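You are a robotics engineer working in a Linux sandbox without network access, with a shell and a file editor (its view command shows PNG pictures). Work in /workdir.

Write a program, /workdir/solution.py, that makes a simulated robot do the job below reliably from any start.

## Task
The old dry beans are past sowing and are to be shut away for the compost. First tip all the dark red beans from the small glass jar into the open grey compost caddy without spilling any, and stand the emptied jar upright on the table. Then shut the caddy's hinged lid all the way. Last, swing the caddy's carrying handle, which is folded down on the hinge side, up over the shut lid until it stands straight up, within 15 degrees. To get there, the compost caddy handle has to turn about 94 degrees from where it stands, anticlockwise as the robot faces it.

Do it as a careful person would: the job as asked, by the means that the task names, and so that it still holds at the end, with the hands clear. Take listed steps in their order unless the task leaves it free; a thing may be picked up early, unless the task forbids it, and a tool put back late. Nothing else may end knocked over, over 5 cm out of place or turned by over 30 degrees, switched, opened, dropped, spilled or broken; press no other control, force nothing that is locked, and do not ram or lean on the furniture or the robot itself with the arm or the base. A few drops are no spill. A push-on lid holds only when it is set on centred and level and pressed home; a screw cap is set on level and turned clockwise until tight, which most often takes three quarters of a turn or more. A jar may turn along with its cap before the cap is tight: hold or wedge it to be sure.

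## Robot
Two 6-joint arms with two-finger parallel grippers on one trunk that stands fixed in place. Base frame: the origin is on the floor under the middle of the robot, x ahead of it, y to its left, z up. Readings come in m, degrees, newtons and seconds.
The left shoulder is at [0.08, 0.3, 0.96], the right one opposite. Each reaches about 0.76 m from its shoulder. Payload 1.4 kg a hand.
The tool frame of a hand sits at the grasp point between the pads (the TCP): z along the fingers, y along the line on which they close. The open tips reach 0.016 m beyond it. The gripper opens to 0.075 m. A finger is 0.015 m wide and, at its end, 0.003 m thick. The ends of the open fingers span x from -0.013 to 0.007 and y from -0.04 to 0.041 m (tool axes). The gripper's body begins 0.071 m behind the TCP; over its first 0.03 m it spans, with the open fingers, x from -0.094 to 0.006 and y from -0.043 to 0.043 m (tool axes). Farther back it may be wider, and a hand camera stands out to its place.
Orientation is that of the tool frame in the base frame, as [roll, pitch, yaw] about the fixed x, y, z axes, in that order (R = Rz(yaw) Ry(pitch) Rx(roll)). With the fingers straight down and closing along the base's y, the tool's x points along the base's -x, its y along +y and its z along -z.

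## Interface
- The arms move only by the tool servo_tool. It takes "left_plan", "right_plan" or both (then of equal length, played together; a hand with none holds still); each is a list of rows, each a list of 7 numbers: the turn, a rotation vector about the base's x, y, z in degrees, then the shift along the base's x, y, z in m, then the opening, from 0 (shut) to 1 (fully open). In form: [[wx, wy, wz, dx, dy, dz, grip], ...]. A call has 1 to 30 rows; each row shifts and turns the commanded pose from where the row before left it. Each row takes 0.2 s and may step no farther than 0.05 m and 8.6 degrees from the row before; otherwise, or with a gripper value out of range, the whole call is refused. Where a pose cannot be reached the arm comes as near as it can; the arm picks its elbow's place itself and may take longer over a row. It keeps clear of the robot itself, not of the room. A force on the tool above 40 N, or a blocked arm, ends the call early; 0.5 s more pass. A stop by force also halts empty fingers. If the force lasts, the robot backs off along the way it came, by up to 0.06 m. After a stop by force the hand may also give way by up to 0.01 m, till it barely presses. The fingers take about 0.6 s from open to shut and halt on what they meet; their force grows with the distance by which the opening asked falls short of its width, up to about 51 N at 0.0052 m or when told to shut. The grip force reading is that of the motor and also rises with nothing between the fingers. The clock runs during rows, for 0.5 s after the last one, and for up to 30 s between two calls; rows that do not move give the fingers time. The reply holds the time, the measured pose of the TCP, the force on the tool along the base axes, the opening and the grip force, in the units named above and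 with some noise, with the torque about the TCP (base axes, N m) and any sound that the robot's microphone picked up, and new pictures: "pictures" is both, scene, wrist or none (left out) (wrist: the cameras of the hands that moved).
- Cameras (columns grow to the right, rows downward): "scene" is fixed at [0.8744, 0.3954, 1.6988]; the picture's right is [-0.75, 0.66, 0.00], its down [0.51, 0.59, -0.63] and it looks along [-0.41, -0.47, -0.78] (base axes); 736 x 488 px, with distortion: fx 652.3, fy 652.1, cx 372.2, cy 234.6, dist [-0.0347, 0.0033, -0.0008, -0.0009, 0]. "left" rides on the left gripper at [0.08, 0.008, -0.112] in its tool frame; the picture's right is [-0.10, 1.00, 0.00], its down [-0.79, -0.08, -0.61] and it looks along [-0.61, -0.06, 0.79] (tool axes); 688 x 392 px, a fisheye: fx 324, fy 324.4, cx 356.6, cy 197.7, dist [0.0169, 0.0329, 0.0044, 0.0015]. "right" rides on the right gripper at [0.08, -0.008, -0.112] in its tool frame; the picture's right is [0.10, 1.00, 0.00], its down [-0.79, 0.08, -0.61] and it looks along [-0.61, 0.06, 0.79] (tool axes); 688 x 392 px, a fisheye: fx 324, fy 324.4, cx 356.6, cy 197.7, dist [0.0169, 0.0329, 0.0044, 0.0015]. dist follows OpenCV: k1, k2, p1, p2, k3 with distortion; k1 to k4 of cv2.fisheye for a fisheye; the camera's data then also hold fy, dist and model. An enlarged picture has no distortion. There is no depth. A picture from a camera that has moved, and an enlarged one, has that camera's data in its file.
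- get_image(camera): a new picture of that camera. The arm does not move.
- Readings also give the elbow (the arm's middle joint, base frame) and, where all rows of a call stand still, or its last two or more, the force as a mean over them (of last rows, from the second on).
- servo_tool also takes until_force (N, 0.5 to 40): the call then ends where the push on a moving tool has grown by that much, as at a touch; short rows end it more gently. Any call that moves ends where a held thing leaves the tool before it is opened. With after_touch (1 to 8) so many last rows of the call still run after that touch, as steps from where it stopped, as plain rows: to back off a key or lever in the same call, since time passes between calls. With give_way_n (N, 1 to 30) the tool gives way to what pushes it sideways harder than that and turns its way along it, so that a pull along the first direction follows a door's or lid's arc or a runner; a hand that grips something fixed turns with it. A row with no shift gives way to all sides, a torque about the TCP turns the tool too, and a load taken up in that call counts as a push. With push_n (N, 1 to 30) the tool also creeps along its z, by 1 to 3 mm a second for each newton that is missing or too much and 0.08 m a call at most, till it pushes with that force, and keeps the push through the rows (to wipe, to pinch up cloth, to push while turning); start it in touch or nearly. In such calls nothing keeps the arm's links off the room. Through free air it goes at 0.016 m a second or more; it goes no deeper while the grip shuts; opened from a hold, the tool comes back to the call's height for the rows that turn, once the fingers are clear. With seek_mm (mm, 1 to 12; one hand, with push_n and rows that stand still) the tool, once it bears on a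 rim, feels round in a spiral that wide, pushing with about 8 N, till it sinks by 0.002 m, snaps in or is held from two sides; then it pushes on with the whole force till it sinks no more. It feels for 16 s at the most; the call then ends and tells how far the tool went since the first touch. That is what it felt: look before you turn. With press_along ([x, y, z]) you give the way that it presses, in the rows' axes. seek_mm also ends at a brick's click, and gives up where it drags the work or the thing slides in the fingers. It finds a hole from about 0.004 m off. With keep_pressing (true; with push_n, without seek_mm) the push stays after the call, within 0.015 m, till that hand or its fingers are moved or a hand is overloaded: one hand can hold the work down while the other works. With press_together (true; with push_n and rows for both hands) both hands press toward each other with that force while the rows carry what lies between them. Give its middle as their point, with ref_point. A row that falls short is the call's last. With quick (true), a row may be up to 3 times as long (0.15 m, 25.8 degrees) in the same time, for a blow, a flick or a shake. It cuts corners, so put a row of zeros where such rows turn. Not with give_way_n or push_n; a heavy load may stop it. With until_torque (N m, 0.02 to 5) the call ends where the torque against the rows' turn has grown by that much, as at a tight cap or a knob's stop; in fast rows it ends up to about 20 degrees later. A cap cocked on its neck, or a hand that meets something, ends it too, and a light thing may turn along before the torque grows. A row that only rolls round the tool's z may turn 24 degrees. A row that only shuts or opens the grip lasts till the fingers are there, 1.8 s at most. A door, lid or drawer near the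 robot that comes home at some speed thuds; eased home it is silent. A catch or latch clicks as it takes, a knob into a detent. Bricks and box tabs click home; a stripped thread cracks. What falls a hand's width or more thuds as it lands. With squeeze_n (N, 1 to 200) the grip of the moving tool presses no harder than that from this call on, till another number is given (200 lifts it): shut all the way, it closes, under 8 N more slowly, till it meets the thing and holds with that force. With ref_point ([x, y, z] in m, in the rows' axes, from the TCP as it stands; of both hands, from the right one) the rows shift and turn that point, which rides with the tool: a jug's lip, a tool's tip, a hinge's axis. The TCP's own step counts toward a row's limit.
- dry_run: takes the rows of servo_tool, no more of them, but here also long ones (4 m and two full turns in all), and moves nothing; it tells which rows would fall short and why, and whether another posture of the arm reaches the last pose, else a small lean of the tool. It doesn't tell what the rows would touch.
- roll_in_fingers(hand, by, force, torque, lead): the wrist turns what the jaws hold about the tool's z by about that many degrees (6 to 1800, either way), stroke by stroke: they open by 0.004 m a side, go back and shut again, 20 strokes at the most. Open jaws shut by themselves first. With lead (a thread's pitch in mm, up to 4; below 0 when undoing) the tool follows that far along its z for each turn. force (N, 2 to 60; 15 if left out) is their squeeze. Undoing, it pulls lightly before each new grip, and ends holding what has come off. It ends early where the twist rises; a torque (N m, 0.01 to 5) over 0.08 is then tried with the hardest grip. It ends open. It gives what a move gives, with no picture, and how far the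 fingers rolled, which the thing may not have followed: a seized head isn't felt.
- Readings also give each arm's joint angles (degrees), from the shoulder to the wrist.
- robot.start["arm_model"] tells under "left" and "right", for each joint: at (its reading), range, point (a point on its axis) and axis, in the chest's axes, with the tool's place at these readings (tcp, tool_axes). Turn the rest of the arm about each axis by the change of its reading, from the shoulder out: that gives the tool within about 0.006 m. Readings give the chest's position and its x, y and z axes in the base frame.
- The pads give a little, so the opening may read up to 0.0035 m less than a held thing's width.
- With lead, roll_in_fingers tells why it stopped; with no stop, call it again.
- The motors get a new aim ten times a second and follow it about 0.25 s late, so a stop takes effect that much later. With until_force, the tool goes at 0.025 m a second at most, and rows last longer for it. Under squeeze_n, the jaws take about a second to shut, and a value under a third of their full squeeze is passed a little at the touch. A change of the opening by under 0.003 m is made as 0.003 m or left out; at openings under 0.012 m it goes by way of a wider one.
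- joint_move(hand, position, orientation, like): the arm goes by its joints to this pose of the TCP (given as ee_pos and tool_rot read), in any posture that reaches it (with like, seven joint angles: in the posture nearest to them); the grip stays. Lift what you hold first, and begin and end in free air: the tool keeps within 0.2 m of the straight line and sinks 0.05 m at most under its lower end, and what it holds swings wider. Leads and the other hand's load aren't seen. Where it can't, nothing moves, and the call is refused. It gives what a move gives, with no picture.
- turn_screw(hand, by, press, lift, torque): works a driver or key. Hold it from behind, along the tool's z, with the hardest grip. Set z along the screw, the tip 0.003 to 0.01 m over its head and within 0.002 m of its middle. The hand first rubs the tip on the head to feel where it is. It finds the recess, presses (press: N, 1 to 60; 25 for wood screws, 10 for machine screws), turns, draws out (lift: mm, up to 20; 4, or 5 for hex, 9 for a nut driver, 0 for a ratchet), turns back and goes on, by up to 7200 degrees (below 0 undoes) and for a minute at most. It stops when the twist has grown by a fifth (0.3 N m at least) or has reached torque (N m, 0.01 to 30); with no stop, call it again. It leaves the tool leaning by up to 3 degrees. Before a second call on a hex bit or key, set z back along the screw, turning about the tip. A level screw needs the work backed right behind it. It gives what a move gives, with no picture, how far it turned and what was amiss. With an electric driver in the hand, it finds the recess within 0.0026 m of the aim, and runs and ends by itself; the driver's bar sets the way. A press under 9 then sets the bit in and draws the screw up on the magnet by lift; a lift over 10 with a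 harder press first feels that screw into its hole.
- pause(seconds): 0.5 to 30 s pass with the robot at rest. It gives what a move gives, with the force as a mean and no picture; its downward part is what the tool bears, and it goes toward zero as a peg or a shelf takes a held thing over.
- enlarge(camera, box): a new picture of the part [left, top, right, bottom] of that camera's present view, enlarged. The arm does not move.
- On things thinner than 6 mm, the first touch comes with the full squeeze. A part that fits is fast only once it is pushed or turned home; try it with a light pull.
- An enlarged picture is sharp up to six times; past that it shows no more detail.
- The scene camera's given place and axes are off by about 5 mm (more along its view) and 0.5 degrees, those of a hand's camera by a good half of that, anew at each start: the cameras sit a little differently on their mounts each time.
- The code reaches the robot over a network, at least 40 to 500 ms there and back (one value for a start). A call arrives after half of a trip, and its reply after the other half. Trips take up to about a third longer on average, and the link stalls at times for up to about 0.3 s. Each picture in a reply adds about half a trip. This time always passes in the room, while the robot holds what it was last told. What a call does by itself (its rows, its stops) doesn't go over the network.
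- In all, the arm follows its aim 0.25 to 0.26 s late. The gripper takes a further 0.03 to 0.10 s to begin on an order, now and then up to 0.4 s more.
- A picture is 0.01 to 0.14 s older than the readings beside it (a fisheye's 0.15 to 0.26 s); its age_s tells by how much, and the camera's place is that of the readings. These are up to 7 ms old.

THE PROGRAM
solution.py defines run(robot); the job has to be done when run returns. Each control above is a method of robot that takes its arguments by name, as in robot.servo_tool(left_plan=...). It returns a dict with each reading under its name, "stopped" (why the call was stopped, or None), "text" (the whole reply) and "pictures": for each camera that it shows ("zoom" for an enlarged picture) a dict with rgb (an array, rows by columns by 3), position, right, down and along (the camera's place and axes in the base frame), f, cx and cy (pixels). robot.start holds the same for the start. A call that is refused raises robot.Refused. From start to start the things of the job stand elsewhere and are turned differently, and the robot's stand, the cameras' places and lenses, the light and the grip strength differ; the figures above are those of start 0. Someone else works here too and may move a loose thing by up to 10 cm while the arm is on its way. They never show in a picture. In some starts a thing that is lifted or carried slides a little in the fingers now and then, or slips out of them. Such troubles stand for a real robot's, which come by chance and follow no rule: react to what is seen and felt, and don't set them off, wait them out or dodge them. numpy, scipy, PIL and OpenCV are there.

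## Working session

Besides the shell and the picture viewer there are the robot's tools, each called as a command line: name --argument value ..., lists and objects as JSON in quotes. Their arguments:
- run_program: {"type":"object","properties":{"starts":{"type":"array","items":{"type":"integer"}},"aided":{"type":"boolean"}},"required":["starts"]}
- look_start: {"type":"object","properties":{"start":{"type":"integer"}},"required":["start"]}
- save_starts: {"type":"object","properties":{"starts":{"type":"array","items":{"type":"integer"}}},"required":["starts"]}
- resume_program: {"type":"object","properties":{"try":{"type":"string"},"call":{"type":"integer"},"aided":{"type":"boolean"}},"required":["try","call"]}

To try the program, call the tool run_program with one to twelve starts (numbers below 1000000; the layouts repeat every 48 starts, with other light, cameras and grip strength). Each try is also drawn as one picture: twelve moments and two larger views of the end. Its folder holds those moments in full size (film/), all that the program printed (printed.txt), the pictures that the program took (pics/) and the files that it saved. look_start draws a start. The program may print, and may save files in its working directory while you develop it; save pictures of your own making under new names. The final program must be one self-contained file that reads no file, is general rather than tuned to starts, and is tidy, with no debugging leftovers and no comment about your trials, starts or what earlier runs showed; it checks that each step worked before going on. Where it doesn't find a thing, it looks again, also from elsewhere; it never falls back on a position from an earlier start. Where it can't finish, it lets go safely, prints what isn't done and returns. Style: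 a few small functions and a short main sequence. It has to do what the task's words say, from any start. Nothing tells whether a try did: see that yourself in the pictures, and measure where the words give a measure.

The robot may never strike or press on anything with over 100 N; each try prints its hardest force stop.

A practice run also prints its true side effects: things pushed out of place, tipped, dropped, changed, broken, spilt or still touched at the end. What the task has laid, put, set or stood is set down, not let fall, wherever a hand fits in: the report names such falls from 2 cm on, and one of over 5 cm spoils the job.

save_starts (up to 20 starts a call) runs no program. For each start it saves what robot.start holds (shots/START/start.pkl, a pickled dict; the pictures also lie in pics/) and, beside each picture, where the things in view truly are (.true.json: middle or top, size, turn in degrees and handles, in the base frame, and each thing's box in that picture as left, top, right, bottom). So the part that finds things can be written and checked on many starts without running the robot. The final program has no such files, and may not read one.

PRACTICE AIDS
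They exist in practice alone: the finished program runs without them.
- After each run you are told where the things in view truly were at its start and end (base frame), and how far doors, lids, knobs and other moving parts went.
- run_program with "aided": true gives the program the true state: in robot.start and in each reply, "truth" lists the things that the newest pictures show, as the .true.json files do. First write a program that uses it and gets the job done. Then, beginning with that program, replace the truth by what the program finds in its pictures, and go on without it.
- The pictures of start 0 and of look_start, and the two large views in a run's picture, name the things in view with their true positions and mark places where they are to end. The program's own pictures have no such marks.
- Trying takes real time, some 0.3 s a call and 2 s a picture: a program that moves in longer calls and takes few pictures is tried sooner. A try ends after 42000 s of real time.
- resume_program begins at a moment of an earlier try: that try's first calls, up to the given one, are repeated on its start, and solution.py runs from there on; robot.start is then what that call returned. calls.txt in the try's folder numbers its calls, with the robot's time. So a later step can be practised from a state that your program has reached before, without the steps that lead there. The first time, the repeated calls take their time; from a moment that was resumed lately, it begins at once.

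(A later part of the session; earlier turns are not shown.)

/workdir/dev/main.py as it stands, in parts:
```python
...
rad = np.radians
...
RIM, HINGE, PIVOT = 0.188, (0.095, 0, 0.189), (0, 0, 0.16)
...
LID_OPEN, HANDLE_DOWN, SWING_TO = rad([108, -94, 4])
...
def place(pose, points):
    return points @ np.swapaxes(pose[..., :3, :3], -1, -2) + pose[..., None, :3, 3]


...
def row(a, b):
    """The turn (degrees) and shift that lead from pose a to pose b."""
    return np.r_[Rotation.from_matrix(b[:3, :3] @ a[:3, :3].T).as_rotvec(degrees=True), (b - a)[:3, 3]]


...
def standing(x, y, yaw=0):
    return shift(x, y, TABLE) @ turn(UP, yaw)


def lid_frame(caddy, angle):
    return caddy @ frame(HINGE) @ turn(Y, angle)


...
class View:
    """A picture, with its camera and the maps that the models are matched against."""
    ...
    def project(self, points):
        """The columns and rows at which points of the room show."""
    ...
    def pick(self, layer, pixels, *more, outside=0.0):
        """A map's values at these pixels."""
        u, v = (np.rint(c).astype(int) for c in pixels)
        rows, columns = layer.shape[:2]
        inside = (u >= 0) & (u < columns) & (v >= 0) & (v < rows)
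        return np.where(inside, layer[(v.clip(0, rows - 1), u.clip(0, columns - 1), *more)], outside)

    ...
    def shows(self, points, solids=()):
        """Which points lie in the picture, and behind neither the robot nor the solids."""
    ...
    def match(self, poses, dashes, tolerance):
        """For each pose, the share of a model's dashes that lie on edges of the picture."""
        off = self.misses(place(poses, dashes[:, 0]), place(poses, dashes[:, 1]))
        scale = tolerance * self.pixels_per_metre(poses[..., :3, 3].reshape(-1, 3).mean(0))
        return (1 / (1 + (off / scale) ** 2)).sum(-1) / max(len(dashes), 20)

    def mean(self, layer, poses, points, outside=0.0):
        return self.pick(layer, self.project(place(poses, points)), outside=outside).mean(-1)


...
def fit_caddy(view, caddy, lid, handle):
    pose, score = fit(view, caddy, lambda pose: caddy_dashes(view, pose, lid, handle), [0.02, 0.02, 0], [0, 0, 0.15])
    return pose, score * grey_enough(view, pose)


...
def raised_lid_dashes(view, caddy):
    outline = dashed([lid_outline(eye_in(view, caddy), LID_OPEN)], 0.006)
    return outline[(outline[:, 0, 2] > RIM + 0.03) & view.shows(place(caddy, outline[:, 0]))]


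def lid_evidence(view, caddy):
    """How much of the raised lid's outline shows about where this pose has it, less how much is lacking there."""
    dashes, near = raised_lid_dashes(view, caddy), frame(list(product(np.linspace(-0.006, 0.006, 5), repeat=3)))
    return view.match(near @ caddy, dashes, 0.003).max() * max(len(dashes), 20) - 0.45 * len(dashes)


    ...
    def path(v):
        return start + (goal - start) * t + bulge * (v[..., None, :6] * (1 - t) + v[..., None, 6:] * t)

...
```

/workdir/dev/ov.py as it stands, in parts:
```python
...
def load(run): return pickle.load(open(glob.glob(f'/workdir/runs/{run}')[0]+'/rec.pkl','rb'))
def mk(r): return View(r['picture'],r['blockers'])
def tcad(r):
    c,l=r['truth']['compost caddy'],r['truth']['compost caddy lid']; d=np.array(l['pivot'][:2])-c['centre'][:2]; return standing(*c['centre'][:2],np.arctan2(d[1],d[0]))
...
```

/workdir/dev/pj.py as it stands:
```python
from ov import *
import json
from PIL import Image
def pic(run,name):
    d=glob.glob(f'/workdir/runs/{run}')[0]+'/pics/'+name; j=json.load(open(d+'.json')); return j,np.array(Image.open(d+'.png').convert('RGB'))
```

View /tmp/v.png

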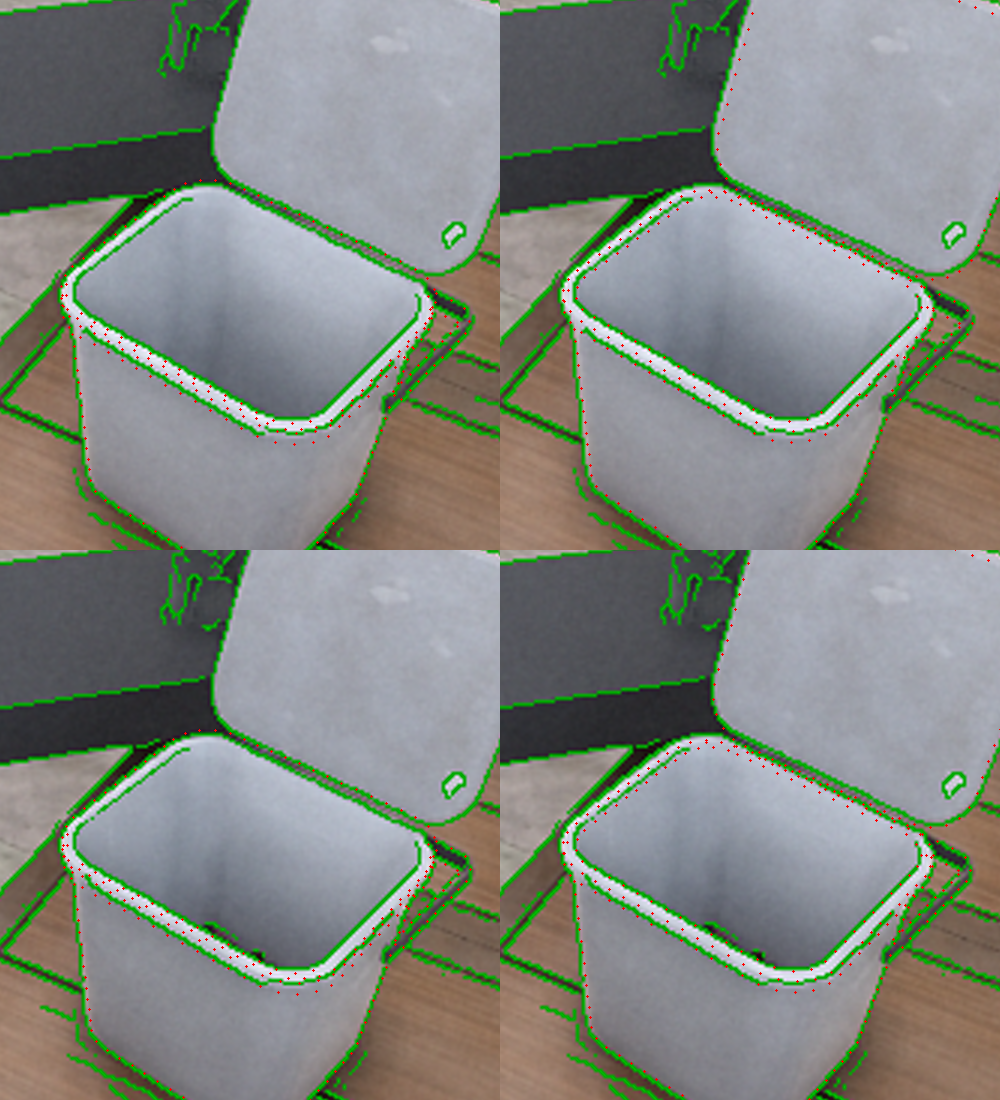

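```bash
cd /workdir/dev; cat > ld.py <<'E'
"""features for lid up / down"""
from pj import *
import os
part=int(sys.argv[1]); out=[]
GRID=np.array([[x,y,RIM+.012] for x in np.linspace(-.06,.06,5) for y in np.linspace(-.07,.07,5)])
LG=np.array([[-a,y,.005] for a in np.linspace(.06,.17,5) for y in np.linspace(-.08,.08,5)])
def feats(v,c):
    (pd,down),(pr,raised)=(fit_caddy(v,c,l,HANDLE_DOWN) for l in (0,LID_OPEN))
    d=raised_lid_dashes(v,pr); n=len(d)
    g=place(pd,GRID); g=g[v.shows(g)]; L=v.pick(v.light,v.project(g))
    lg=place(lid_frame(pr,LID_OPEN),LG); lg=lg[v.shows(lg)]
    return [down,raised,v.match(pr,d,.002),lid_evidence(v,pr),n,np.ptp(np.percentile(L,[10,90])) if len(L)>3 else np.nan,len(L),v.pick(v.grey,v.project(lg)).mean() if len(lg) else np.nan,len(lg)]
ds=sorted(glob.glob('/workdir/runs/03[2-9]_start*')+glob.glob('/workdir/runs/04*_start*'))
for i,d in enumerate(ds):
    if i%2!=part or not os.path.exists(d+'/rec.pkl'): continue
    for r in pickle.load(open(d+'/rec.pkl','rb')):
        if r['camera']!='scene' or r['picture'].get('dist') is None or r['caddy'] is None or 'compost caddy' not in r['truth']: continue
        if not(r['step'] in('nudge_lid','press_lid') or r['step']=='empty_jar' and r['held'] is not None): continue
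        e=row(tcad(r),r['caddy'])
        if np.linalg.norm(e[3:])>.04 or abs(e[2])>10: continue
        out.append((d[14:],r['n'],r['step'],r['truth']['compost caddy lid']['now'],*feats(mk(r),r['caddy'])))
if part==0:
    for nm in ('009_scene','068_scene','069_scene'):
        j,rgb=pic('043_start1109',nm); out.append(('1109',nm,'nudge_lid',108,*feats(View({**j,'rgb':rgb},[]),standing(.44,.19,rad(124)))))
pickle.dump(out,open(f'/tmp/ld{part}.pkl','wb'))
E
export OMP_NUM_THREADS=1; (python ld.py 0 & python ld.py 1; wait); cat > ld2.py <<'E'
import pickle,numpy as np
np.set_printoptions(precision=2,suppress=True,linewidth=200)
o=pickle.load(open('/tmp/ld0.pkl','rb'))+pickle.load(open('/tmp/ld1.pkl','rb'))
a=np.array([r[3:] for r in o],float); up=a[:,0]>90; dn=a[:,0]<10
F={'down-raised':a[:,1]-a[:,2],'strict':a[:,3],'evid':a[:,4],'evid/n':a[:,4]/np.maximum(a[:,5],20)+.45,'n':a[:,5],'spread':a[:,6],'nl':a[:,7],'lidgrey':a[:,8]}
print(up.sum(),dn.sum())
for k,f in F.items(): print('%12s'%k,'up',np.nanpercentile(f[up],[0,1,5,50,95,99,100]),'dn',np.nanpercentile(f[dn],[0,1,5,50,95,99,100]))
old=(a[:,1]>np.maximum(a[:,2],.3))&(a[:,3]<.23); print('old false down',(old&up).sum(),'false up',(~old&dn).sum())
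for t in (.35,.4,.45):
    new=(a[:,1]>np.maximum(a[:,2],.3))&(F['evid/n']<t); print(t,(new&up).sum(),(~new&dn).sum())
for r,u in zip(o,up):
    if u and (r[4]>r[5] or r[7]/max(r[8],20)<0.05): print(r[:3],np.array(r[3:]))
E
python ld2.py; cat > pd.py <<'E'
import glob,pickle,numpy as np
res=[]
for d in sorted(glob.glob('/workdir/runs/03[2-9]_start*')+glob.glob('/workdir/runs/04*_start*')):
    try: C=pickle.load(open(d+'/calls.pkl','rb'))
    except Exception: continue
    P=[c for c in C if c['step']=='press_lid' and c['kind']=='servo_tool']
    k=[i for i,c in enumerate(P) if 'click' in c['o']['text']]
    if k:
        c=P[k[0]]; h='right' if 'right_plan' in c['kw'] else 'left'; res.append((c['o'][h+'_ee_pos'][2]-.74-.189,d[-12:]))
res.sort(); print(len(res),res[:6],res[len(res)//2],res[-1])
E
python pd.py
```

```text
312 225
 down-raised up [-0.37 -0.25 -0.21 -0.06  0.06  0.14  0.17] dn [0.03 0.04 0.08 0.15 0.23 0.25 0.25]
      strict up [0.1  0.23 0.34 0.64 0.82 0.86 0.88] dn [0.   0.   0.01 0.05 0.18 0.34 0.49]
        evid up [ 1.16  6.08  9.08 30.43 38.36 39.39 39.96] dn [-36.64 -35.83 -32.51 -20.76  -3.03   6.35   8.42]
      evid/n up [0.46 0.52 0.58 0.82 0.9  0.92 0.92] dn [0.01 0.02 0.04 0.14 0.39 0.67 0.7 ]
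           n up [ 6.   44.11 53.55 84.   86.   86.89 87.  ] dn [18.   22.16 41.2  69.   85.   86.   86.  ]
      spread up [0.05 0.13 0.29 0.54 1.11 1.18 1.25] dn [0.   0.   0.03 0.07 0.23 0.56 0.68]
          nl up [ 5.  9. 16. 25. 25. 25. 25.] dn [ 0.    1.68 13.   25.   25.   25.   25.  ]
     lidgrey up [0.61 0.65 0.82 1.   1.   1.   1.  ] dn [0.   0.   0.   0.47 1.   1.   1.  ]
old false down 3 false up 8
0.35 0 15
0.4 0 11
0.45 0 6
('032_start115', 27, 'empty_jar') [108.     0.6    0.6    0.61  22.25  60.     0.43  25.     0.75  19.  ]
('032_start115', 54, 'nudge_lid') [108.     0.58   0.56   0.51  34.71  86.     0.91  25.     1.    25.  ]
('033_start107', 77, 'nudge_lid') [108.     0.57   0.57   0.73  38.61  85.     0.58  25.     1.    25.  ]
('033_start115', 31, 'empty_jar') [108.     0.6    0.6    0.62  22.25  62.     0.42  25.     0.72  19.  ]
('033_start115', 53, 'nudge_lid') [108.     0.6    0.59   0.51  36.48  86.     1.05  25.     1.    25.  ]
('033_start115', 54, 'nudge_lid') [108.     0.6    0.59   0.52  36.65  86.     1.05  25.     1.    25.  ]
('033_start115', 57, 'nudge_lid') [108.     0.6    0.58   0.5   36.09  86.     1.05  25.     1.    25.  ]
('033_start136', 27, 'empty_jar') [108.     0.55   0.53   0.66  23.71  66.     0.64  24.     1.    22.  ]
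('033_start136', 48, 'nudge_lid') [108.     0.58   0.55   0.57  26.9   84.     0.36  25.     1.    25.  ]
('033_start136', 49, 'nudge_lid') [108.     0.57   0.54   0.63  29.6   84.     0.35  25.     1.    25.  ]
('033_start136', 54, 'nudge_lid') [108.     0.56   0.52   0.65  29.89  84.     0.37  25.     1.    25.  ]
('033_start145', 57, 'nudge_lid') [108.     0.52   0.52   0.52  34.39  86.     0.87  25.     1.    25.  ]
('038_start292', 58, 'empty_jar') [108.     0.57   0.55   0.49  33.43  79.     0.62  25.     1.    21.  ]
('038_start292', 83, 'nudge_lid') [108.     0.56   0.55   0.51  32.39  86.     1.01  25.     1.    25.  ]
('040_start304', 28, 'empty_jar') [108.     0.49   0.46   0.39  12.82  50.     0.47  24.     1.     7.  ]
('040_start304', 51, 'nudge_lid') [108.     0.64   0.53   0.45   8.98  85.     0.28  13.     1.    25.  ]
('040_start304', 52, 'nudge_lid') [108.     0.65   0.54   0.45   8.57  85.     0.29  13.     1.    25.  ]
('040_start304', 57, 'nudge_lid') [108.     0.54   0.47   0.31  16.3   85.     0.43  25.     1.    25.  ]
('040_start308', 57, 'empty_jar') [108.     0.47   0.44   0.3   11.2   74.     0.52  15.     1.    19.  ]
('040_start308', 79, 'nudge_lid') [108.     0.63   0.46   0.34   9.69  84.     0.5   23.     1.    25.  ]
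('040_start308', 80, 'nudge_lid') [108.     0.64   0.47   0.35   9.04  84.     0.5   23.     1.    25.  ]
('040_start308', 86, 'nudge_lid') [108.     0.54   0.45   0.3    8.85  84.     0.67  25.     1.    25.  ]
('041_start313', 50, 'nudge_lid') [108.     0.55   0.54   0.47  20.79  85.     0.57  25.     1.    25.  ]
('041_start313', 51, 'nudge_lid') [108.     0.55   0.52   0.47  21.07  85.     0.56  25.     1.    25.  ]
('041_start313', 56, 'nudge_lid') [108.     0.54   0.52   0.46  16.99  85.     0.59  25.     1.    25.  ]
('041_start321', 53, 'nudge_lid') [108.     0.43   0.43   0.42   8.72  72.     0.35  19.     1.    20.  ]
('041_start321', 57, 'nudge_lid') [108.     0.34   0.44   0.28   1.16  85.     0.34  25.     1.    25.  ]
('1109', '009_scene', 'nudge_lid') [108.     0.53   0.48   0.23   7.08  84.     0.36  25.     1.    25.  ]
('1109', '068_scene', 'nudge_lid') [108.     0.55   0.49   0.2   10.53  84.     0.34  25.     1.    25.  ]
('1109', '069_scene', 'nudge_lid') [108.     0.54   0.48   0.2    9.18  84.     0.34  25.     1.    25.  ]
('032_start169', 32, 'empty_jar') [108.     0.5    0.44   0.23   8.    76.     0.45  23.     0.98  23.  ]
('032_start169', 55, 'nudge_lid') [108.     0.46   0.46   0.37   7.37  85.     0.3   20.     1.    25.  ]
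('032_start169', 60, 'nudge_lid') [108.     0.5    0.45   0.3    2.21  85.     0.32  25.     1.    25.  ]
('032_start94', 28, 'empty_jar') [108.     0.46   0.45   0.48  12.09  53.     0.57  23.     1.    18.  ]
('032_start94', 53, 'nudge_lid') [108.     0.48   0.43   0.31  13.28  84.     0.58  25.     1.    25.  ]
('032_start94', 58, 'nudge_lid') [108.     0.49   0.43   0.31  11.74  84.     0.61  25.     1.    25.  ]
('033_start135', 51, 'nudge_lid') [108.     0.51   0.48   0.39  18.56  87.     0.93  25.     1.    25.  ]
('033_start135', 52, 'nudge_lid') [108.     0.51   0.47   0.39  19.84  87.     0.9   25.     1.    25.  ]
('033_start135', 57, 'nudge_lid') [108.     0.51   0.48   0.42  19.04  87.     0.98  25.     1.    25.  ]
('036_start150', 60, 'empty_jar') [108.     0.51   0.5    0.34   9.41  53.     0.29  25.     1.    13.  ]
('036_start166', 60, 'empty_jar') [108.     0.48   0.47   0.48  24.07  71.     0.6   18.     1.    23.  ]
('036_start212', 57, 'empty_jar') [108.     0.58   0.52   0.33  17.93  81.     0.54  22.     1.    25.  ]
('037_start245', 29, 'empty_jar') [108.     0.46   0.45   0.33  13.61  42.     0.36  16.     1.     3.  ]
('037_start245', 74, 'empty_jar') [108.     0.45   0.45   0.3   13.39  44.     0.42  18.     1.     3.  ]
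('038_start291', 53, 'empty_jar') [108.     0.56   0.52   0.5   21.3   62.     0.45  25.     0.86  20.  ]
('038_start291', 75, 'nudge_lid') [108.     0.56   0.5    0.45  31.01  85.     0.89  25.     1.    25.  ]
('038_start291', 76, 'nudge_lid') [108.     0.55   0.5    0.49  29.65  85.     0.89  25.     1.    25.  ]
('038_start291', 79, 'nudge_lid') [108.     0.56   0.51   0.49  30.64  85.     0.88  25.     1.    25.  ]
('038_start293', 52, 'nudge_lid') [108.     0.63   0.49   0.62  22.59  84.     0.13   9.     1.    25.  ]
('038_start293', 53, 'nudge_lid') [108.     0.63   0.51   0.62  22.27  84.     0.13   9.     1.    25.  ]
('041_start312', 63, 'empty_jar') [108.     0.56   0.53   0.36  14.32  66.     0.59  16.     1.    21.  ]
('041_start312', 85, 'nudge_lid') [108.     0.54   0.42   0.38  18.74  85.     0.22  17.     1.    25.  ]
('041_start312', 86, 'nudge_lid') [108.     0.56   0.4    0.39  18.71  85.     0.22  17.     1.    25.  ]
('041_start312', 92, 'nudge_lid') [108.     0.59   0.51   0.34  19.84  85.     0.54  25.     1.    25.  ]
('041_start320', 76, 'nudge_lid') [108.     0.57   0.56   0.78  34.57  85.     0.5   25.     1.    25.  ]
('041_start320', 81, 'nudge_lid') [108.     0.56   0.55   0.69  30.14  85.     0.51  25.     1.    25.  ]
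('042_start330', 52, 'nudge_lid') [108.     0.52   0.49   0.48  25.73  85.     0.8   25.     1.    25.  ]
('042_start330', 53, 'nudge_lid') [108.     0.53   0.51   0.48  26.56  85.     0.8   25.     1.    25.  ]
('042_start330', 57, 'nudge_lid') [108.     0.52   0.51   0.48  25.01  85.     0.8   25.     1.    25.  ]
('042_start334', 55, 'nudge_lid') [108.     0.64   0.58   0.53  21.25  80.     0.05   5.     1.    25.  ]
('042_start334', 56, 'nudge_lid') [108.     0.58   0.58   0.52  20.16  81.     0.06   5.     1.    25.  ]
('042_start334', 61, 'nudge_lid') [108.     0.54   0.53   0.4   22.74  84.     0.38  25.     1.    25.  ]
73 [(0.020899999999999974, '038_start295'), (0.02360000000000001, '033_start135'), (0.0237, '042_start325'), (0.023999999999999966, '042_start327'), (0.024899999999999978, '040_start302'), (0.024899999999999978, '042_start326')] (0.029899999999999982, '040_start303') (0.04040000000000005, '042_start333')
```

```bash
cd /workdir/dev; wc -l src/*.py main.py; cat src/d_motion.py
```

```text
   277 src/a_base.py
   303 src/b_vision.py
   267 src/c_plan.py
   551 src/d_motion.py
  1394 main.py
  2792 total
from b_vision import *
from c_plan import *


# ---------------------------------------------------------------- moving

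def eased_rows(hand, path, pace):
    """The rows that take the tool through these postures, easing in and out."""
    poses = tool_at(hand, path)
    steps = np.array(list(map(row, poses, poses[1:])))
    sizes = np.maximum(np.linalg.norm(steps[:, :3], axis=1) / 7, np.linalg.norm(steps[:, 3:], axis=1) / 0.04)
    run = np.r_[0, np.cumsum(np.maximum(sizes, 1e-6))]
    t = np.linspace(0, 1, int(1.5 * run[-1] / pace) + 3)
    poses = tool_at(hand, resample(path, np.interp(run[-1] * t * t * (3 - 2 * t), run, np.arange(len(run)))))
    return list(map(row, poses, poses[1:]))


class Arm:
    """One arm. Its goal is the posture wanted; its aim lies off that by what the soft joints give."""

    def __init__(self, robot, hand):
        self.robot, self.hand, self.reply = robot, hand, robot.start
        self.goal = self.aim = self.posture
        self.trim, self.load, self.opening, self.jar, self.clicked = 0, 0.0, OPEN, None, False

    @property
    def pose(self):
        axes = Rotation.from_euler("xyz", self.reply[self.hand + "_tool_rot"], degrees=True).as_matrix()
        return frame(self.reply[self.hand + "_ee_pos"], axes)

    @property
    def posture(self):
        return posture(self.hand, self.pose)

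    @property
    def target(self):
        return tool_at(self.hand, self.goal)

    @property
    def width(self):
        return self.reply[self.hand + "_gripper_width"]

    @property
    def shape(self):
        return hand_balls(self.width, self.jar)

    @property
    def has_lost_jar(self):
        return self.jar is not None and self.width < 0.05

    def send(self, rows, **options):
        """Play the rows; object if the call ends early."""
        rows = [[*map(float, step), self.opening / OPEN] for step in rows]
        self.reply = self.robot.servo_tool(**{self.hand + "_plan": rows}, **options)
        self.clicked |= "click" in self.reply["text"]
        trouble = self.reply["stopped"] or "out of reach" in self.reply["text"] and "fell short of a pose"
        if trouble:
            self.goal, self.aim, self.trim = self.posture, self.posture, 0
            kind = Slip if self.has_lost_jar else Bump if "force" in trouble or "blocked" in trouble else Hitch
            raise kind(f"the {self.hand} arm {trouble}")

    def follow(self, path, pace=1.0):
        """Go through these postures, aiming off by the sag that the load will cause."""
        self.goal, path = path[-1], resample([self.goal, *path], np.linspace(0, len(path), 4 * len(path) + 4))
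        sag = self.load * levers(self.hand, path)[..., 2] / STIFFNESS
        aims = np.vstack([self.aim, np.clip(path + sag + self.trim, LOW, HIGH)])
        rows = eased_rows(self.hand, aims, pace)
        for part in np.array_split(rows, -(-len(rows) // 30)):
            self.send(part)
        self.aim = aims[-1]
        if self.has_lost_jar:
            raise Slip("the jar has slipped out of the fingers")

    def glide(self, pose, pace=0.4):
        """Go to a pose in a straight line."""
        start = self.target
        steps = np.outer(np.linspace(0.2, 1, 5), row(start, pose))
        axes = Rotation.from_rotvec(steps[:, :3], degrees=True).as_matrix() @ start[:3, :3]
        self.follow(posture(self.hand, frame(start[:3, 3] + steps[:, 3:], axes)), pace)

    def travel(self, goal, solids, pace=1.0):
        """Go to a posture round the solids."""
        self.trim = 0
        self.follow(plan_route(self.hand, self.goal, goal, self.shape, solids, self.jar), pace)

    def lag(self, downward):
        """The way from the tool to its goal, without what leads down unless that is wanted."""
        way = (self.target - self.pose)[:3, 3]
        return way if downward else way - min(way[2], 0) * UP

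    def settle(self, within=0.003, downward=True):
        """Trim the aim until friction and sag no longer keep the tool from its goal."""
        for gain in (0.8, 1.0, 1.0, 1.2, 1.2, 1.2):
            if np.linalg.norm(self.lag(downward)) < within:
                return
            self.trim = np.clip(self.trim + gain * steer(self.hand, self.goal, self.lag(downward)), -0.06, 0.06)
            self.follow([self.goal])
        if np.linalg.norm(self.lag(downward)) > within + 0.008:
            self.relax()
            raise Bump(f"something holds the {self.hand} arm back")

    def relax(self):
        """Stop pushing on whatever the tool touches."""
        self.goal, self.trim = self.posture, 0
        self.follow([self.goal])

    def grip(self, opening, squeeze=200):
        self.opening = opening
        self.send(np.zeros((3, 6)), squeeze_n=squeeze)

    def park(self, solids):
        """Fold the arm away to its side, out of the scene camera's way."""
        if np.abs(self.goal - PARK[self.hand]).max() < 0.01:
            return
        self.travel(PARK[self.hand], solids)
        position, angles = self.target[:3, 3], Rotation.from_matrix(self.target[:3, :3]).as_euler("xyz", degrees=True)
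        self.reply = self.robot.joint_move(hand=self.hand, position=position.tolist(), orientation=angles.tolist())


class Scene:
    """The robot's arms, and what it knows of the caddy and the jar."""

    def __init__(self, robot):
        self.robot, self.arms = robot, [Arm(robot, hand) for hand in BASE]
        self.caddy = self.jar = None
        self.lid, self.handle, self.pours, self.emptied = LID_OPEN, HANDLE_DOWN, 0, False

    @property
    def carrier(self):
        return next((arm for arm in self.arms if arm.jar is not None), None)

    def solids(self, lid=True, handle=True, jar=True):
        """What the arms keep clear of; the lid, the handle or the jar can be left out."""
        solids = []
        if self.caddy is not None:
            solids += body_solids(self.caddy) + lid * lid_solids(self.caddy, self.lid)
            solids += handle * handle_solids(self.caddy, self.handle)
        if jar and self.jar is not None and not self.carrier:
            solids += jar_solids(self.jar)
        return solids + TRUNK + PLANTS

    def view(self, camera="scene", picture=None):
        picture = picture or self.robot.get_image(camera=camera)["pictures"][camera]
        return View(picture, [arm_balls(arm.hand, arm.posture, hand_balls(arm.width)) for arm in self.arms])

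    def close_up(self, view, centre, radius):
        """An enlarged view of the part of the scene camera's picture round a point."""
        u, v = view.project(centre)
        half = radius * view.pixels_per_metre(centre)
        rows, columns = view.light.shape
        box = np.clip([u - 1.5 * half, v - half, u + 1.5 * half, v + half], 0, [columns, rows] * 2)
        return self.view(picture=self.robot.enlarge(camera="scene", box=box.astype(int).tolist())["pictures"]["zoom"])

    def update(self, view, things):
        """Bring these things ("caddy", "jar") up to date from a view; return those that are still to be found.

        The caddy can hide the jar, so a jar that has been seen counts as found until a hand misses it.
        """
        missing = set(things)
        if "caddy" in things:
            handle, middle, reach = self.handle, standing(0.575, 0.025), (0.28, 0.43, 180)
            if not self.lid:  # Shut, it shows less clearly, and looks the same from the front and from the back.
                handle, middle, reach = None, self.caddy, (0.13, 0.13, 55)
            found = [] if self.caddy is None else [fit_caddy(view, self.caddy, self.lid, handle)]
            if not found or found[0][1] < 0.45:
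                found.append(spot_caddy(view, self.lid, handle, middle, reach))
            pose, score = max(found, key=lambda one: one[1])
            if score > 0.35:
                self.caddy = hinged_rightly(view, pose) if self.lid else pose
                missing.remove("caddy")
        if "jar" in things:
            pose = spot_jar(view, self.solids(handle=False, jar=False))
            self.jar = self.jar if pose is None else pose
            if self.jar is not None:
                missing.remove("jar")
        return missing

    def confirm(self, *things):
        """Look again, and object if one of the things has been moved; return the view."""
        before, view = [getattr(self, name) for name in things], self.view()
        self.update(view, things)
        for name, pose in zip(things, before):
            change = row(pose, getattr(self, name))
            if np.linalg.norm(change[3:]) > 0.015 or name == "caddy" and abs(change[2]) > 10:
                raise Hitch(f"the {name} has moved")
        return view

    def locate(self, *things):
        """Find the things: from the scene camera, then with the arms out of its way, then through each hand."""
        missing = self.update(self.view(), things)
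        if missing and not self.carrier:
            self.park()
            missing = self.update(self.view(), missing)
            for bearing, lookout, (arm, inward) in product(rad([10, -25, 40]), LOOKOUTS, zip(self.arms[::-1], (1, -1))):
                goal = np.r_[inward * bearing, lookout]
                if missing and gaps(arm.hand, goal, arm.shape, self.solids()).min() > 0.04:
                    arm.travel(goal, self.solids())
                    missing = self.update(self.view(arm.hand), missing)
                    arm.park(self.solids())
        if missing:
            raise Hitch("no camera shows the " + " and the ".join(missing))

    def park(self, but=None):
        for arm in self.arms:
            if arm is not but:
                arm.park(self.solids())

    def cheapest(self, plan):
        """The arm for which plan(hand) costs least, and that plan; the other arm makes way."""
        arm, (poses, cost) = min(((arm, plan(arm.hand)) for arm in self.arms), key=lambda pair: pair[1][1])
        if cost > 60:
            raise Hitch("neither arm reaches there")
        self.park(but=arm)
        return arm, poses


# ---------------------------------------------------------------- the jar

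def sight_jar(scene, view, guess, slack):
    """Where the standing jar is, as a hand's own camera sees it; without its beans it shows less clearly."""
    solids = scene.solids(handle=False, jar=False)
    pose, score = fit_jar(view, guess, solids, [slack, slack, min(slack, 0.025)], [0.06, 0.06, 0])
    if score < (0.33 if scene.pours else 0.55):
        raise Hitch("the jar doesn't stand where the hand expects it")
    return frame(place(pose, 0.06 * UP[None])[0] - 0.06 * UP)


def between_pads(jar):
    """A jar's pose in the tool frame, lined up as the pads hold it, with its x pointing away from the hand."""
    middle, axis = place(jar, 0.06 * UP[None])[0] * [1, 0, 1], unit(jar[:3, 2] * [1, 0, 1])
    return frame(middle - 0.06 * axis, np.array([np.cross(Y, axis), Y, axis]).T)


def sight_held_jar(arm, view):
    """Note how the jar now sits in the fingers."""
    pose, score = fit_jar(view, arm.pose @ arm.jar, [], [0.012, 0.006, 0.015], [0.03, 0.2, 0])
    if score > 0.5:
        arm.jar = between_pads(inverse(arm.pose) @ pose)


def face_jar(scene):
    """Bring an open hand to where it looks down at the jar; return the arm."""
    arm, hold = scene.cheapest(lambda hand: plan_grasp(hand, scene.jar, scene.caddy, scene.solids(jar=False)))
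    near = posture(arm.hand, shift(z=0.07) @ backed(scene.jar @ hold, 0.15) @ turn(Y, rad(25)))
    arm.grip(OPEN)
    arm.travel(plan_look(arm.hand, near, scene.jar[:3, 3] + 0.03 * UP, 0.31, scene.solids()), scene.solids())
    return arm


def find_jar(scene):
    """Face the jar and see where it stands by now; return the arm and the jar's pose for that hand."""
    scene.locate("caddy", "jar")
    arm = face_jar(scene)
    scene.confirm("caddy", "jar")
    try:
        jar = sight_jar(scene, scene.view(arm.hand), scene.jar, 0.04 if scene.pours else 0.12)
    except Hitch:
        if not scene.pours:  # With its beans in it, it can be searched for anew.
            scene.jar = None
        raise
    scene.jar = standing(*jar[:2, 3])
    return arm, jar


def close_on_jar(scene, arm, jar, hold):
    """Bring the open fingers round the jar, steering by the hand's camera, and shut them; return the jar's pose."""
    for back, slack in ((0.09, 0.03), (0.045, 0.015), (0, 0.008)):
        arm.glide(shift(z=0.006) @ backed(jar @ hold, back))  # The camera hangs close over the table.
        arm.settle()
        jar = sight_jar(scene, scene.view(arm.hand), jar, slack)
        if back > 0.05:
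            hold, _ = plan_grasp(arm.hand, jar, scene.caddy, scene.solids(jar=False))
    arm.glide(jar @ hold)
    arm.settle()
    arm.grip(0.056)
    if not 0.06 < arm.width < 0.071:
        raise Hitch("the fingers have missed the jar")
    arm.grip(0)
    return sight_jar(scene, scene.view(arm.hand), jar, 0.008)


def take_jar(scene):
    """Grip the jar from the side and lift it just off the table; return the arm."""
    arm, jar = find_jar(scene)
    hold, _ = plan_grasp(arm.hand, jar, scene.caddy, scene.solids(jar=False))
    arm.travel(posture(arm.hand, backed(jar @ hold, 0.1)), scene.solids(), pace=0.7)
    try:
        jar = close_on_jar(scene, arm, jar, hold)
    except Hitch:
        let_go(arm)
        raise
    arm.jar = between_pads(inverse(arm.pose) @ jar)
    scene.jar, arm.load, arm.trim = arm.pose @ arm.jar, FULL_JAR, 0
    arm.glide(shift(z=0.02) @ backed(arm.pose, 0.004), pace=0.2)
    arm.settle(0.007)
    return arm


def let_go(arm):
    """Open the fingers and draw them back from the jar."""
    arm.jar, arm.load = None, 0.0
    arm.grip(OPEN)
    arm.glide(backed(arm.target, 0.09))
    arm.glide(shift(z=0.05) @ backed(arm.target, 0.02))


def set_down(scene, arm):
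    """Lower the jar onto its place until the table bears it, and let go."""
    rock = scene.jar @ shift(JAR_R) @ turn(Y, rad(np.arange(0, 16))) @ shift(-JAR_R) @ inverse(arm.jar)
    clear = gaps(arm.hand, posture(arm.hand, rock), hand_balls(arm.width), [table_top(scene.jar[2, 3])])[:, 0]
    down = rock[np.argmax(clear >= min(0.004, clear.max()))]
    arm.glide(shift(z=0.02) @ down)
    arm.settle()
    arm.load = 0.0
    for depth in np.arange(0.003, 0.04, 0.006):
        height = arm.pose[2, 3]
        arm.glide(shift(z=-depth) @ down, pace=0.1)
        if height - arm.pose[2, 3] < 0.002:
            break
    arm.relax()
    let_go(arm)


def pick_up(scene):
    """Lift the jar; one that only the fingertips reach is first stood nearer and taken again."""
    arm = take_jar(scene)
    if inverse(arm.jar)[0, 3] < -0.01:
        scene.jar = plan_rest(arm.hand, scene.jar, inverse(side_grip(0, rad(24), 0.062, 0.015)), scene.solids())
        set_down(scene, arm)
        arm = take_jar(scene)
    arm.glide(shift(z=0.03) @ backed(arm.target, 0.015))
    return arm


def sight_caddy(scene, arm, view, guess, slack):
    """The caddy's pose as the hand's own camera sees it."""
    held = [] if arm.jar is None else jar_solids(arm.pose @ arm.jar)
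    pose, score = fit_near_caddy(view, guess, scene.lid, scene.handle, slack, held)
    if score < 0.7:
        pose, score = fit_near_caddy(view, pose, scene.lid, scene.handle, slack / 3, held)
    if score < 0.47:
        raise Hitch("the caddy doesn't stand where the hand expects it")
    return pose


def lined_up(caddy, seen, point):
    """The caddy's pose, shifted so that a point of it lies where it was seen."""
    return frame(place(seen, point[None])[0] - place(caddy, point[None])[0]) @ caddy


def pour(scene, arm):
    """Tip the jar over the caddy's opening, slowly, and right it again."""
    sight_held_jar(arm, scene.view(arm.hand))
    jars, _ = plan_pour(arm.hand, scene.caddy, arm.jar, scene.solids(), POUR_TO + scene.pours * rad(4))
    arm.travel(posture(arm.hand, jars[0] @ inverse(arm.jar)), scene.solids(), pace=0.7)
    arm.settle(0.006)
    if lid_is_down(scene.confirm("caddy"), scene.caddy):
        raise Hitch("the lid is down over the caddy's opening")
    view = scene.view(arm.hand)
    sight_held_jar(arm, view)
    seen = lined_up(scene.caddy, sight_caddy(scene, arm, view, scene.caddy, 0.03), RIM * UP)
    x, y, z = 0.7 * (seen - scene.caddy)[:3, 3]  # The hand sees only part of the rim, and its depth poorly.
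    path = posture(arm.hand, shift(x, y, max(z, 0) + 0.005) @ jars @ inverse(arm.jar))
    for part, pace in ((path[:5], 0.4), (path[5:11], 0.25), (path[11:], 0.15)):
        arm.follow(part, pace)
        arm.settle(0.006, downward=False)
    scene.pours, scene.emptied, arm.load = scene.pours + 1, True, EMPTY_JAR
    arm.send(np.zeros((6, 6)))
    arm.follow(path[::-1], pace=0.6)


def put_back(scene, arm):
    """Stand the jar where it stood, or as near to there as there is room."""
    scene.jar = plan_rest(arm.hand, scene.jar, arm.jar, scene.solids())
    arm.travel(posture(arm.hand, shift(z=0.05) @ backed(scene.jar @ inverse(arm.jar), 0.02)), scene.solids(), pace=0.7)
    sight_held_jar(arm, scene.view(arm.hand))
    set_down(scene, arm)


def empty_jar(scene):
    """Tip the beans into the caddy and put the jar back; then see that it stands there empty."""
    if not scene.emptied:
        pour(scene, scene.carrier or pick_up(scene))
    if scene.carrier:
        put_back(scene, scene.carrier)
    view = scene.view(face_jar(scene).hand)
    if bean_area(view, sight_jar(scene, view, scene.jar, 0.04)) > 3e-5:
        scene.emptied = False
        raise Hitch("there are beans left in the jar")


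# ---------------------------------------------------------------- the lid and the handle

def lid_has_sunk(scene):
    scene.lid = 0 if lid_is_down(scene.view(), scene.caddy) else LID_OPEN
    return not scene.lid


def nudge_lid(scene):
    """Push the lid from behind until it sinks onto its catch."""
    if lid_has_sunk(scene):
        return
    scene.locate("caddy")
    solids = scene.solids(lid=False) + [table_top()]
    arm, poses = scene.cheapest(lambda hand: plan_nudge(hand, scene.caddy, solids))
    path = posture(arm.hand, poses)
    arm.grip(0)
    arm.travel(path[0], scene.solids())
    scene.confirm("caddy")
    arm.follow(path[1:], pace=0.5)
    if not lid_has_sunk(scene):
        arm.follow(path[::-1], pace=0.5)
        raise Hitch("the lid hasn't come down")


def press_lid(scene):
    """Press on the lid over its catch, harder step by step, until the catch clicks."""
    if any(arm.clicked for arm in scene.arms):
        return
    scene.locate("caddy")
    arm, pose = scene.cheapest(lambda hand: plan_press(hand, scene.caddy, scene.solids(lid=False) + [table_top()]))
    arm.grip(0)
    arm.travel(posture(arm.hand, shift(z=0.04) @ pose), scene.solids())
    scene.confirm("caddy")
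    arm.glide(pose, pace=0.2)
    touch = arm.goal
    for force in np.minimum([3, 6, 9, 12, 16, 21, 27, 34], 0.25 / give(arm.hand, touch)):
        if not arm.clicked:
            arm.load = -force
            with suppress(Hitch):  # A stretched arm counts as blocked under a few newtons.
                arm.follow([touch])
    arm.load = 0.0
    arm.glide(shift(z=0.05) @ pose)
    if not arm.clicked:
        raise Hitch("the lid's catch hasn't clicked")


def measure_handle(scene):
    """The handle's angle from upright, as the scene camera shows it."""
    view = scene.view()
    scene.update(view, ["caddy"])
    view = scene.close_up(view, scene.caddy[:3, 3] + 0.18 * UP, 0.2)
    scene.handle = handle_angle(view, fit_caddy(view, scene.caddy, scene.lid, None)[0])
    if scene.handle > rad(60):  # Fallen forward, it is raised just as from the other side.
        scene.caddy, scene.handle = scene.caddy @ turn(UP, np.pi), HANDLE_DOWN
    return scene.handle


def face_handle(scene, arm, fork):
    """Bring the open fingers up to the strap, steering by the hand's camera; return the caddy's pose for that hand."""
    arm.grip(WIDE)
    near = posture(arm.hand, scene.caddy @ fork @ shift(z=-0.07))
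    arm.travel(plan_look(arm.hand, near, scene.caddy[:3, 3] + 0.14 * UP, 0.36, scene.solids()), scene.solids())
    scene.confirm("caddy")
    seen = sight_caddy(scene, arm, scene.view(arm.hand), scene.caddy, 0.045)
    caddy = lined_up(scene.caddy, seen, fork[:3, 3])
    solids = displaced(scene.solids(), caddy @ inverse(scene.caddy))
    arm.travel(posture(arm.hand, caddy @ fork @ shift(z=-0.07)), solids)
    seen = sight_caddy(scene, arm, scene.view(arm.hand), seen, 0.02)
    arm.glide(lined_up(scene.caddy, seen, fork[:3, 3]) @ fork @ shift(z=-0.04))
    arm.settle()
    return lined_up(scene.caddy, sight_caddy(scene, arm, scene.view(arm.hand), seen, 0.008), fork[:3, 3])


def swing_handle(scene, arm, caddy, swing):
    """Swing the handle up between fingers that don't pinch it, so that the arm's errors can't drag the caddy."""
    arm.glide(caddy @ swing[0], pace=0.25)
    with suppress(Hitch):  # The strap sliding between the closing fingers reads as a lost hold.
        arm.grip(FORK, squeeze=10)
    arm.trim, scene.handle = 0, 0
    arm.follow(posture(arm.hand, caddy @ swing[1:]), pace=0.4)
    for _ in range(3):
        arm.settle(0.005)
        if not rad(5) < abs(measure_handle(scene)) < rad(25):
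            break
        arm.follow([arm.goal + steer(arm.hand, arm.goal, scene.handle * HANDLE_R * caddy[:3, 0])], pace=0.3)


def handle_stands(scene):
    scene.park()
    return abs(measure_handle(scene)) < rad(9)


def raise_handle(scene):
    """Swing the handle up over the shut lid; then see, with the hands away, that it stands straight."""
    if scene.handle != HANDLE_DOWN and handle_stands(scene):
        return
    scene.park()
    scene.locate("caddy")
    solids = scene.solids(handle=False) + [table_top()]
    arm, swing = scene.cheapest(lambda hand: plan_swing(hand, scene.caddy, scene.handle, solids))
    caddy = face_handle(scene, arm, swing[0])
    try:
        swing_handle(scene, arm, caddy, swing)
    finally:
        arm.grip(WIDE)
        arm.glide(arm.target @ shift(z=-0.07))
    if not handle_stands(scene):
        raise Hitch("the handle doesn't stand straight up")


# ---------------------------------------------------------------- the job

def clear_view(scene):
    scene.update(scene.view(picture=scene.robot.start["pictures"]["scene"]), ["caddy", "jar"])
    scene.park()


def withdraw(scene):
    if scene.carrier:
        put_back(scene, scene.carrier)
    scene.park()


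def note_slip(scene):
    """If the jar has slipped out, expect it under the hand, and lift the fingers clear of it."""
    arm = scene.carrier
    if arm and arm.has_lost_jar:
        scene.jar = standing(*(arm.pose @ arm.jar)[:2, 3])
        arm.jar, arm.load = None, 0.0
        arm.grip(0.015)
        arm.glide(shift(z=0.04) @ arm.target)


def persist(step, scene, patience=6):
    """Try a step until it works or its hitches have used up the patience; say whether it worked."""
    while patience > 0:
        try:
            note_slip(scene)
            step(scene)
            return True
        except (Hitch, scene.robot.Refused) as hitch:
            print(f"{step.__name__}: {hitch}")
            patience -= getattr(hitch, "weight", 1)
    return False


STEPS = [(clear_view, "moving the arms out of the camera's way"),
         (empty_jar, "tipping all the beans into the caddy and standing the jar on the table"),
         (nudge_lid, "lowering the lid"),
         (press_lid, "pressing the lid shut"),
         (raise_handle, "standing the handle straight up")]


def run(robot):
    scene = Scene(robot)
    for done, (step, _) in enumerate(STEPS):
        if not persist(step, scene):
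            print("Not done:", "; ".join(words for _, words in STEPS[done:]))
            break
    persist(withdraw, scene)
```

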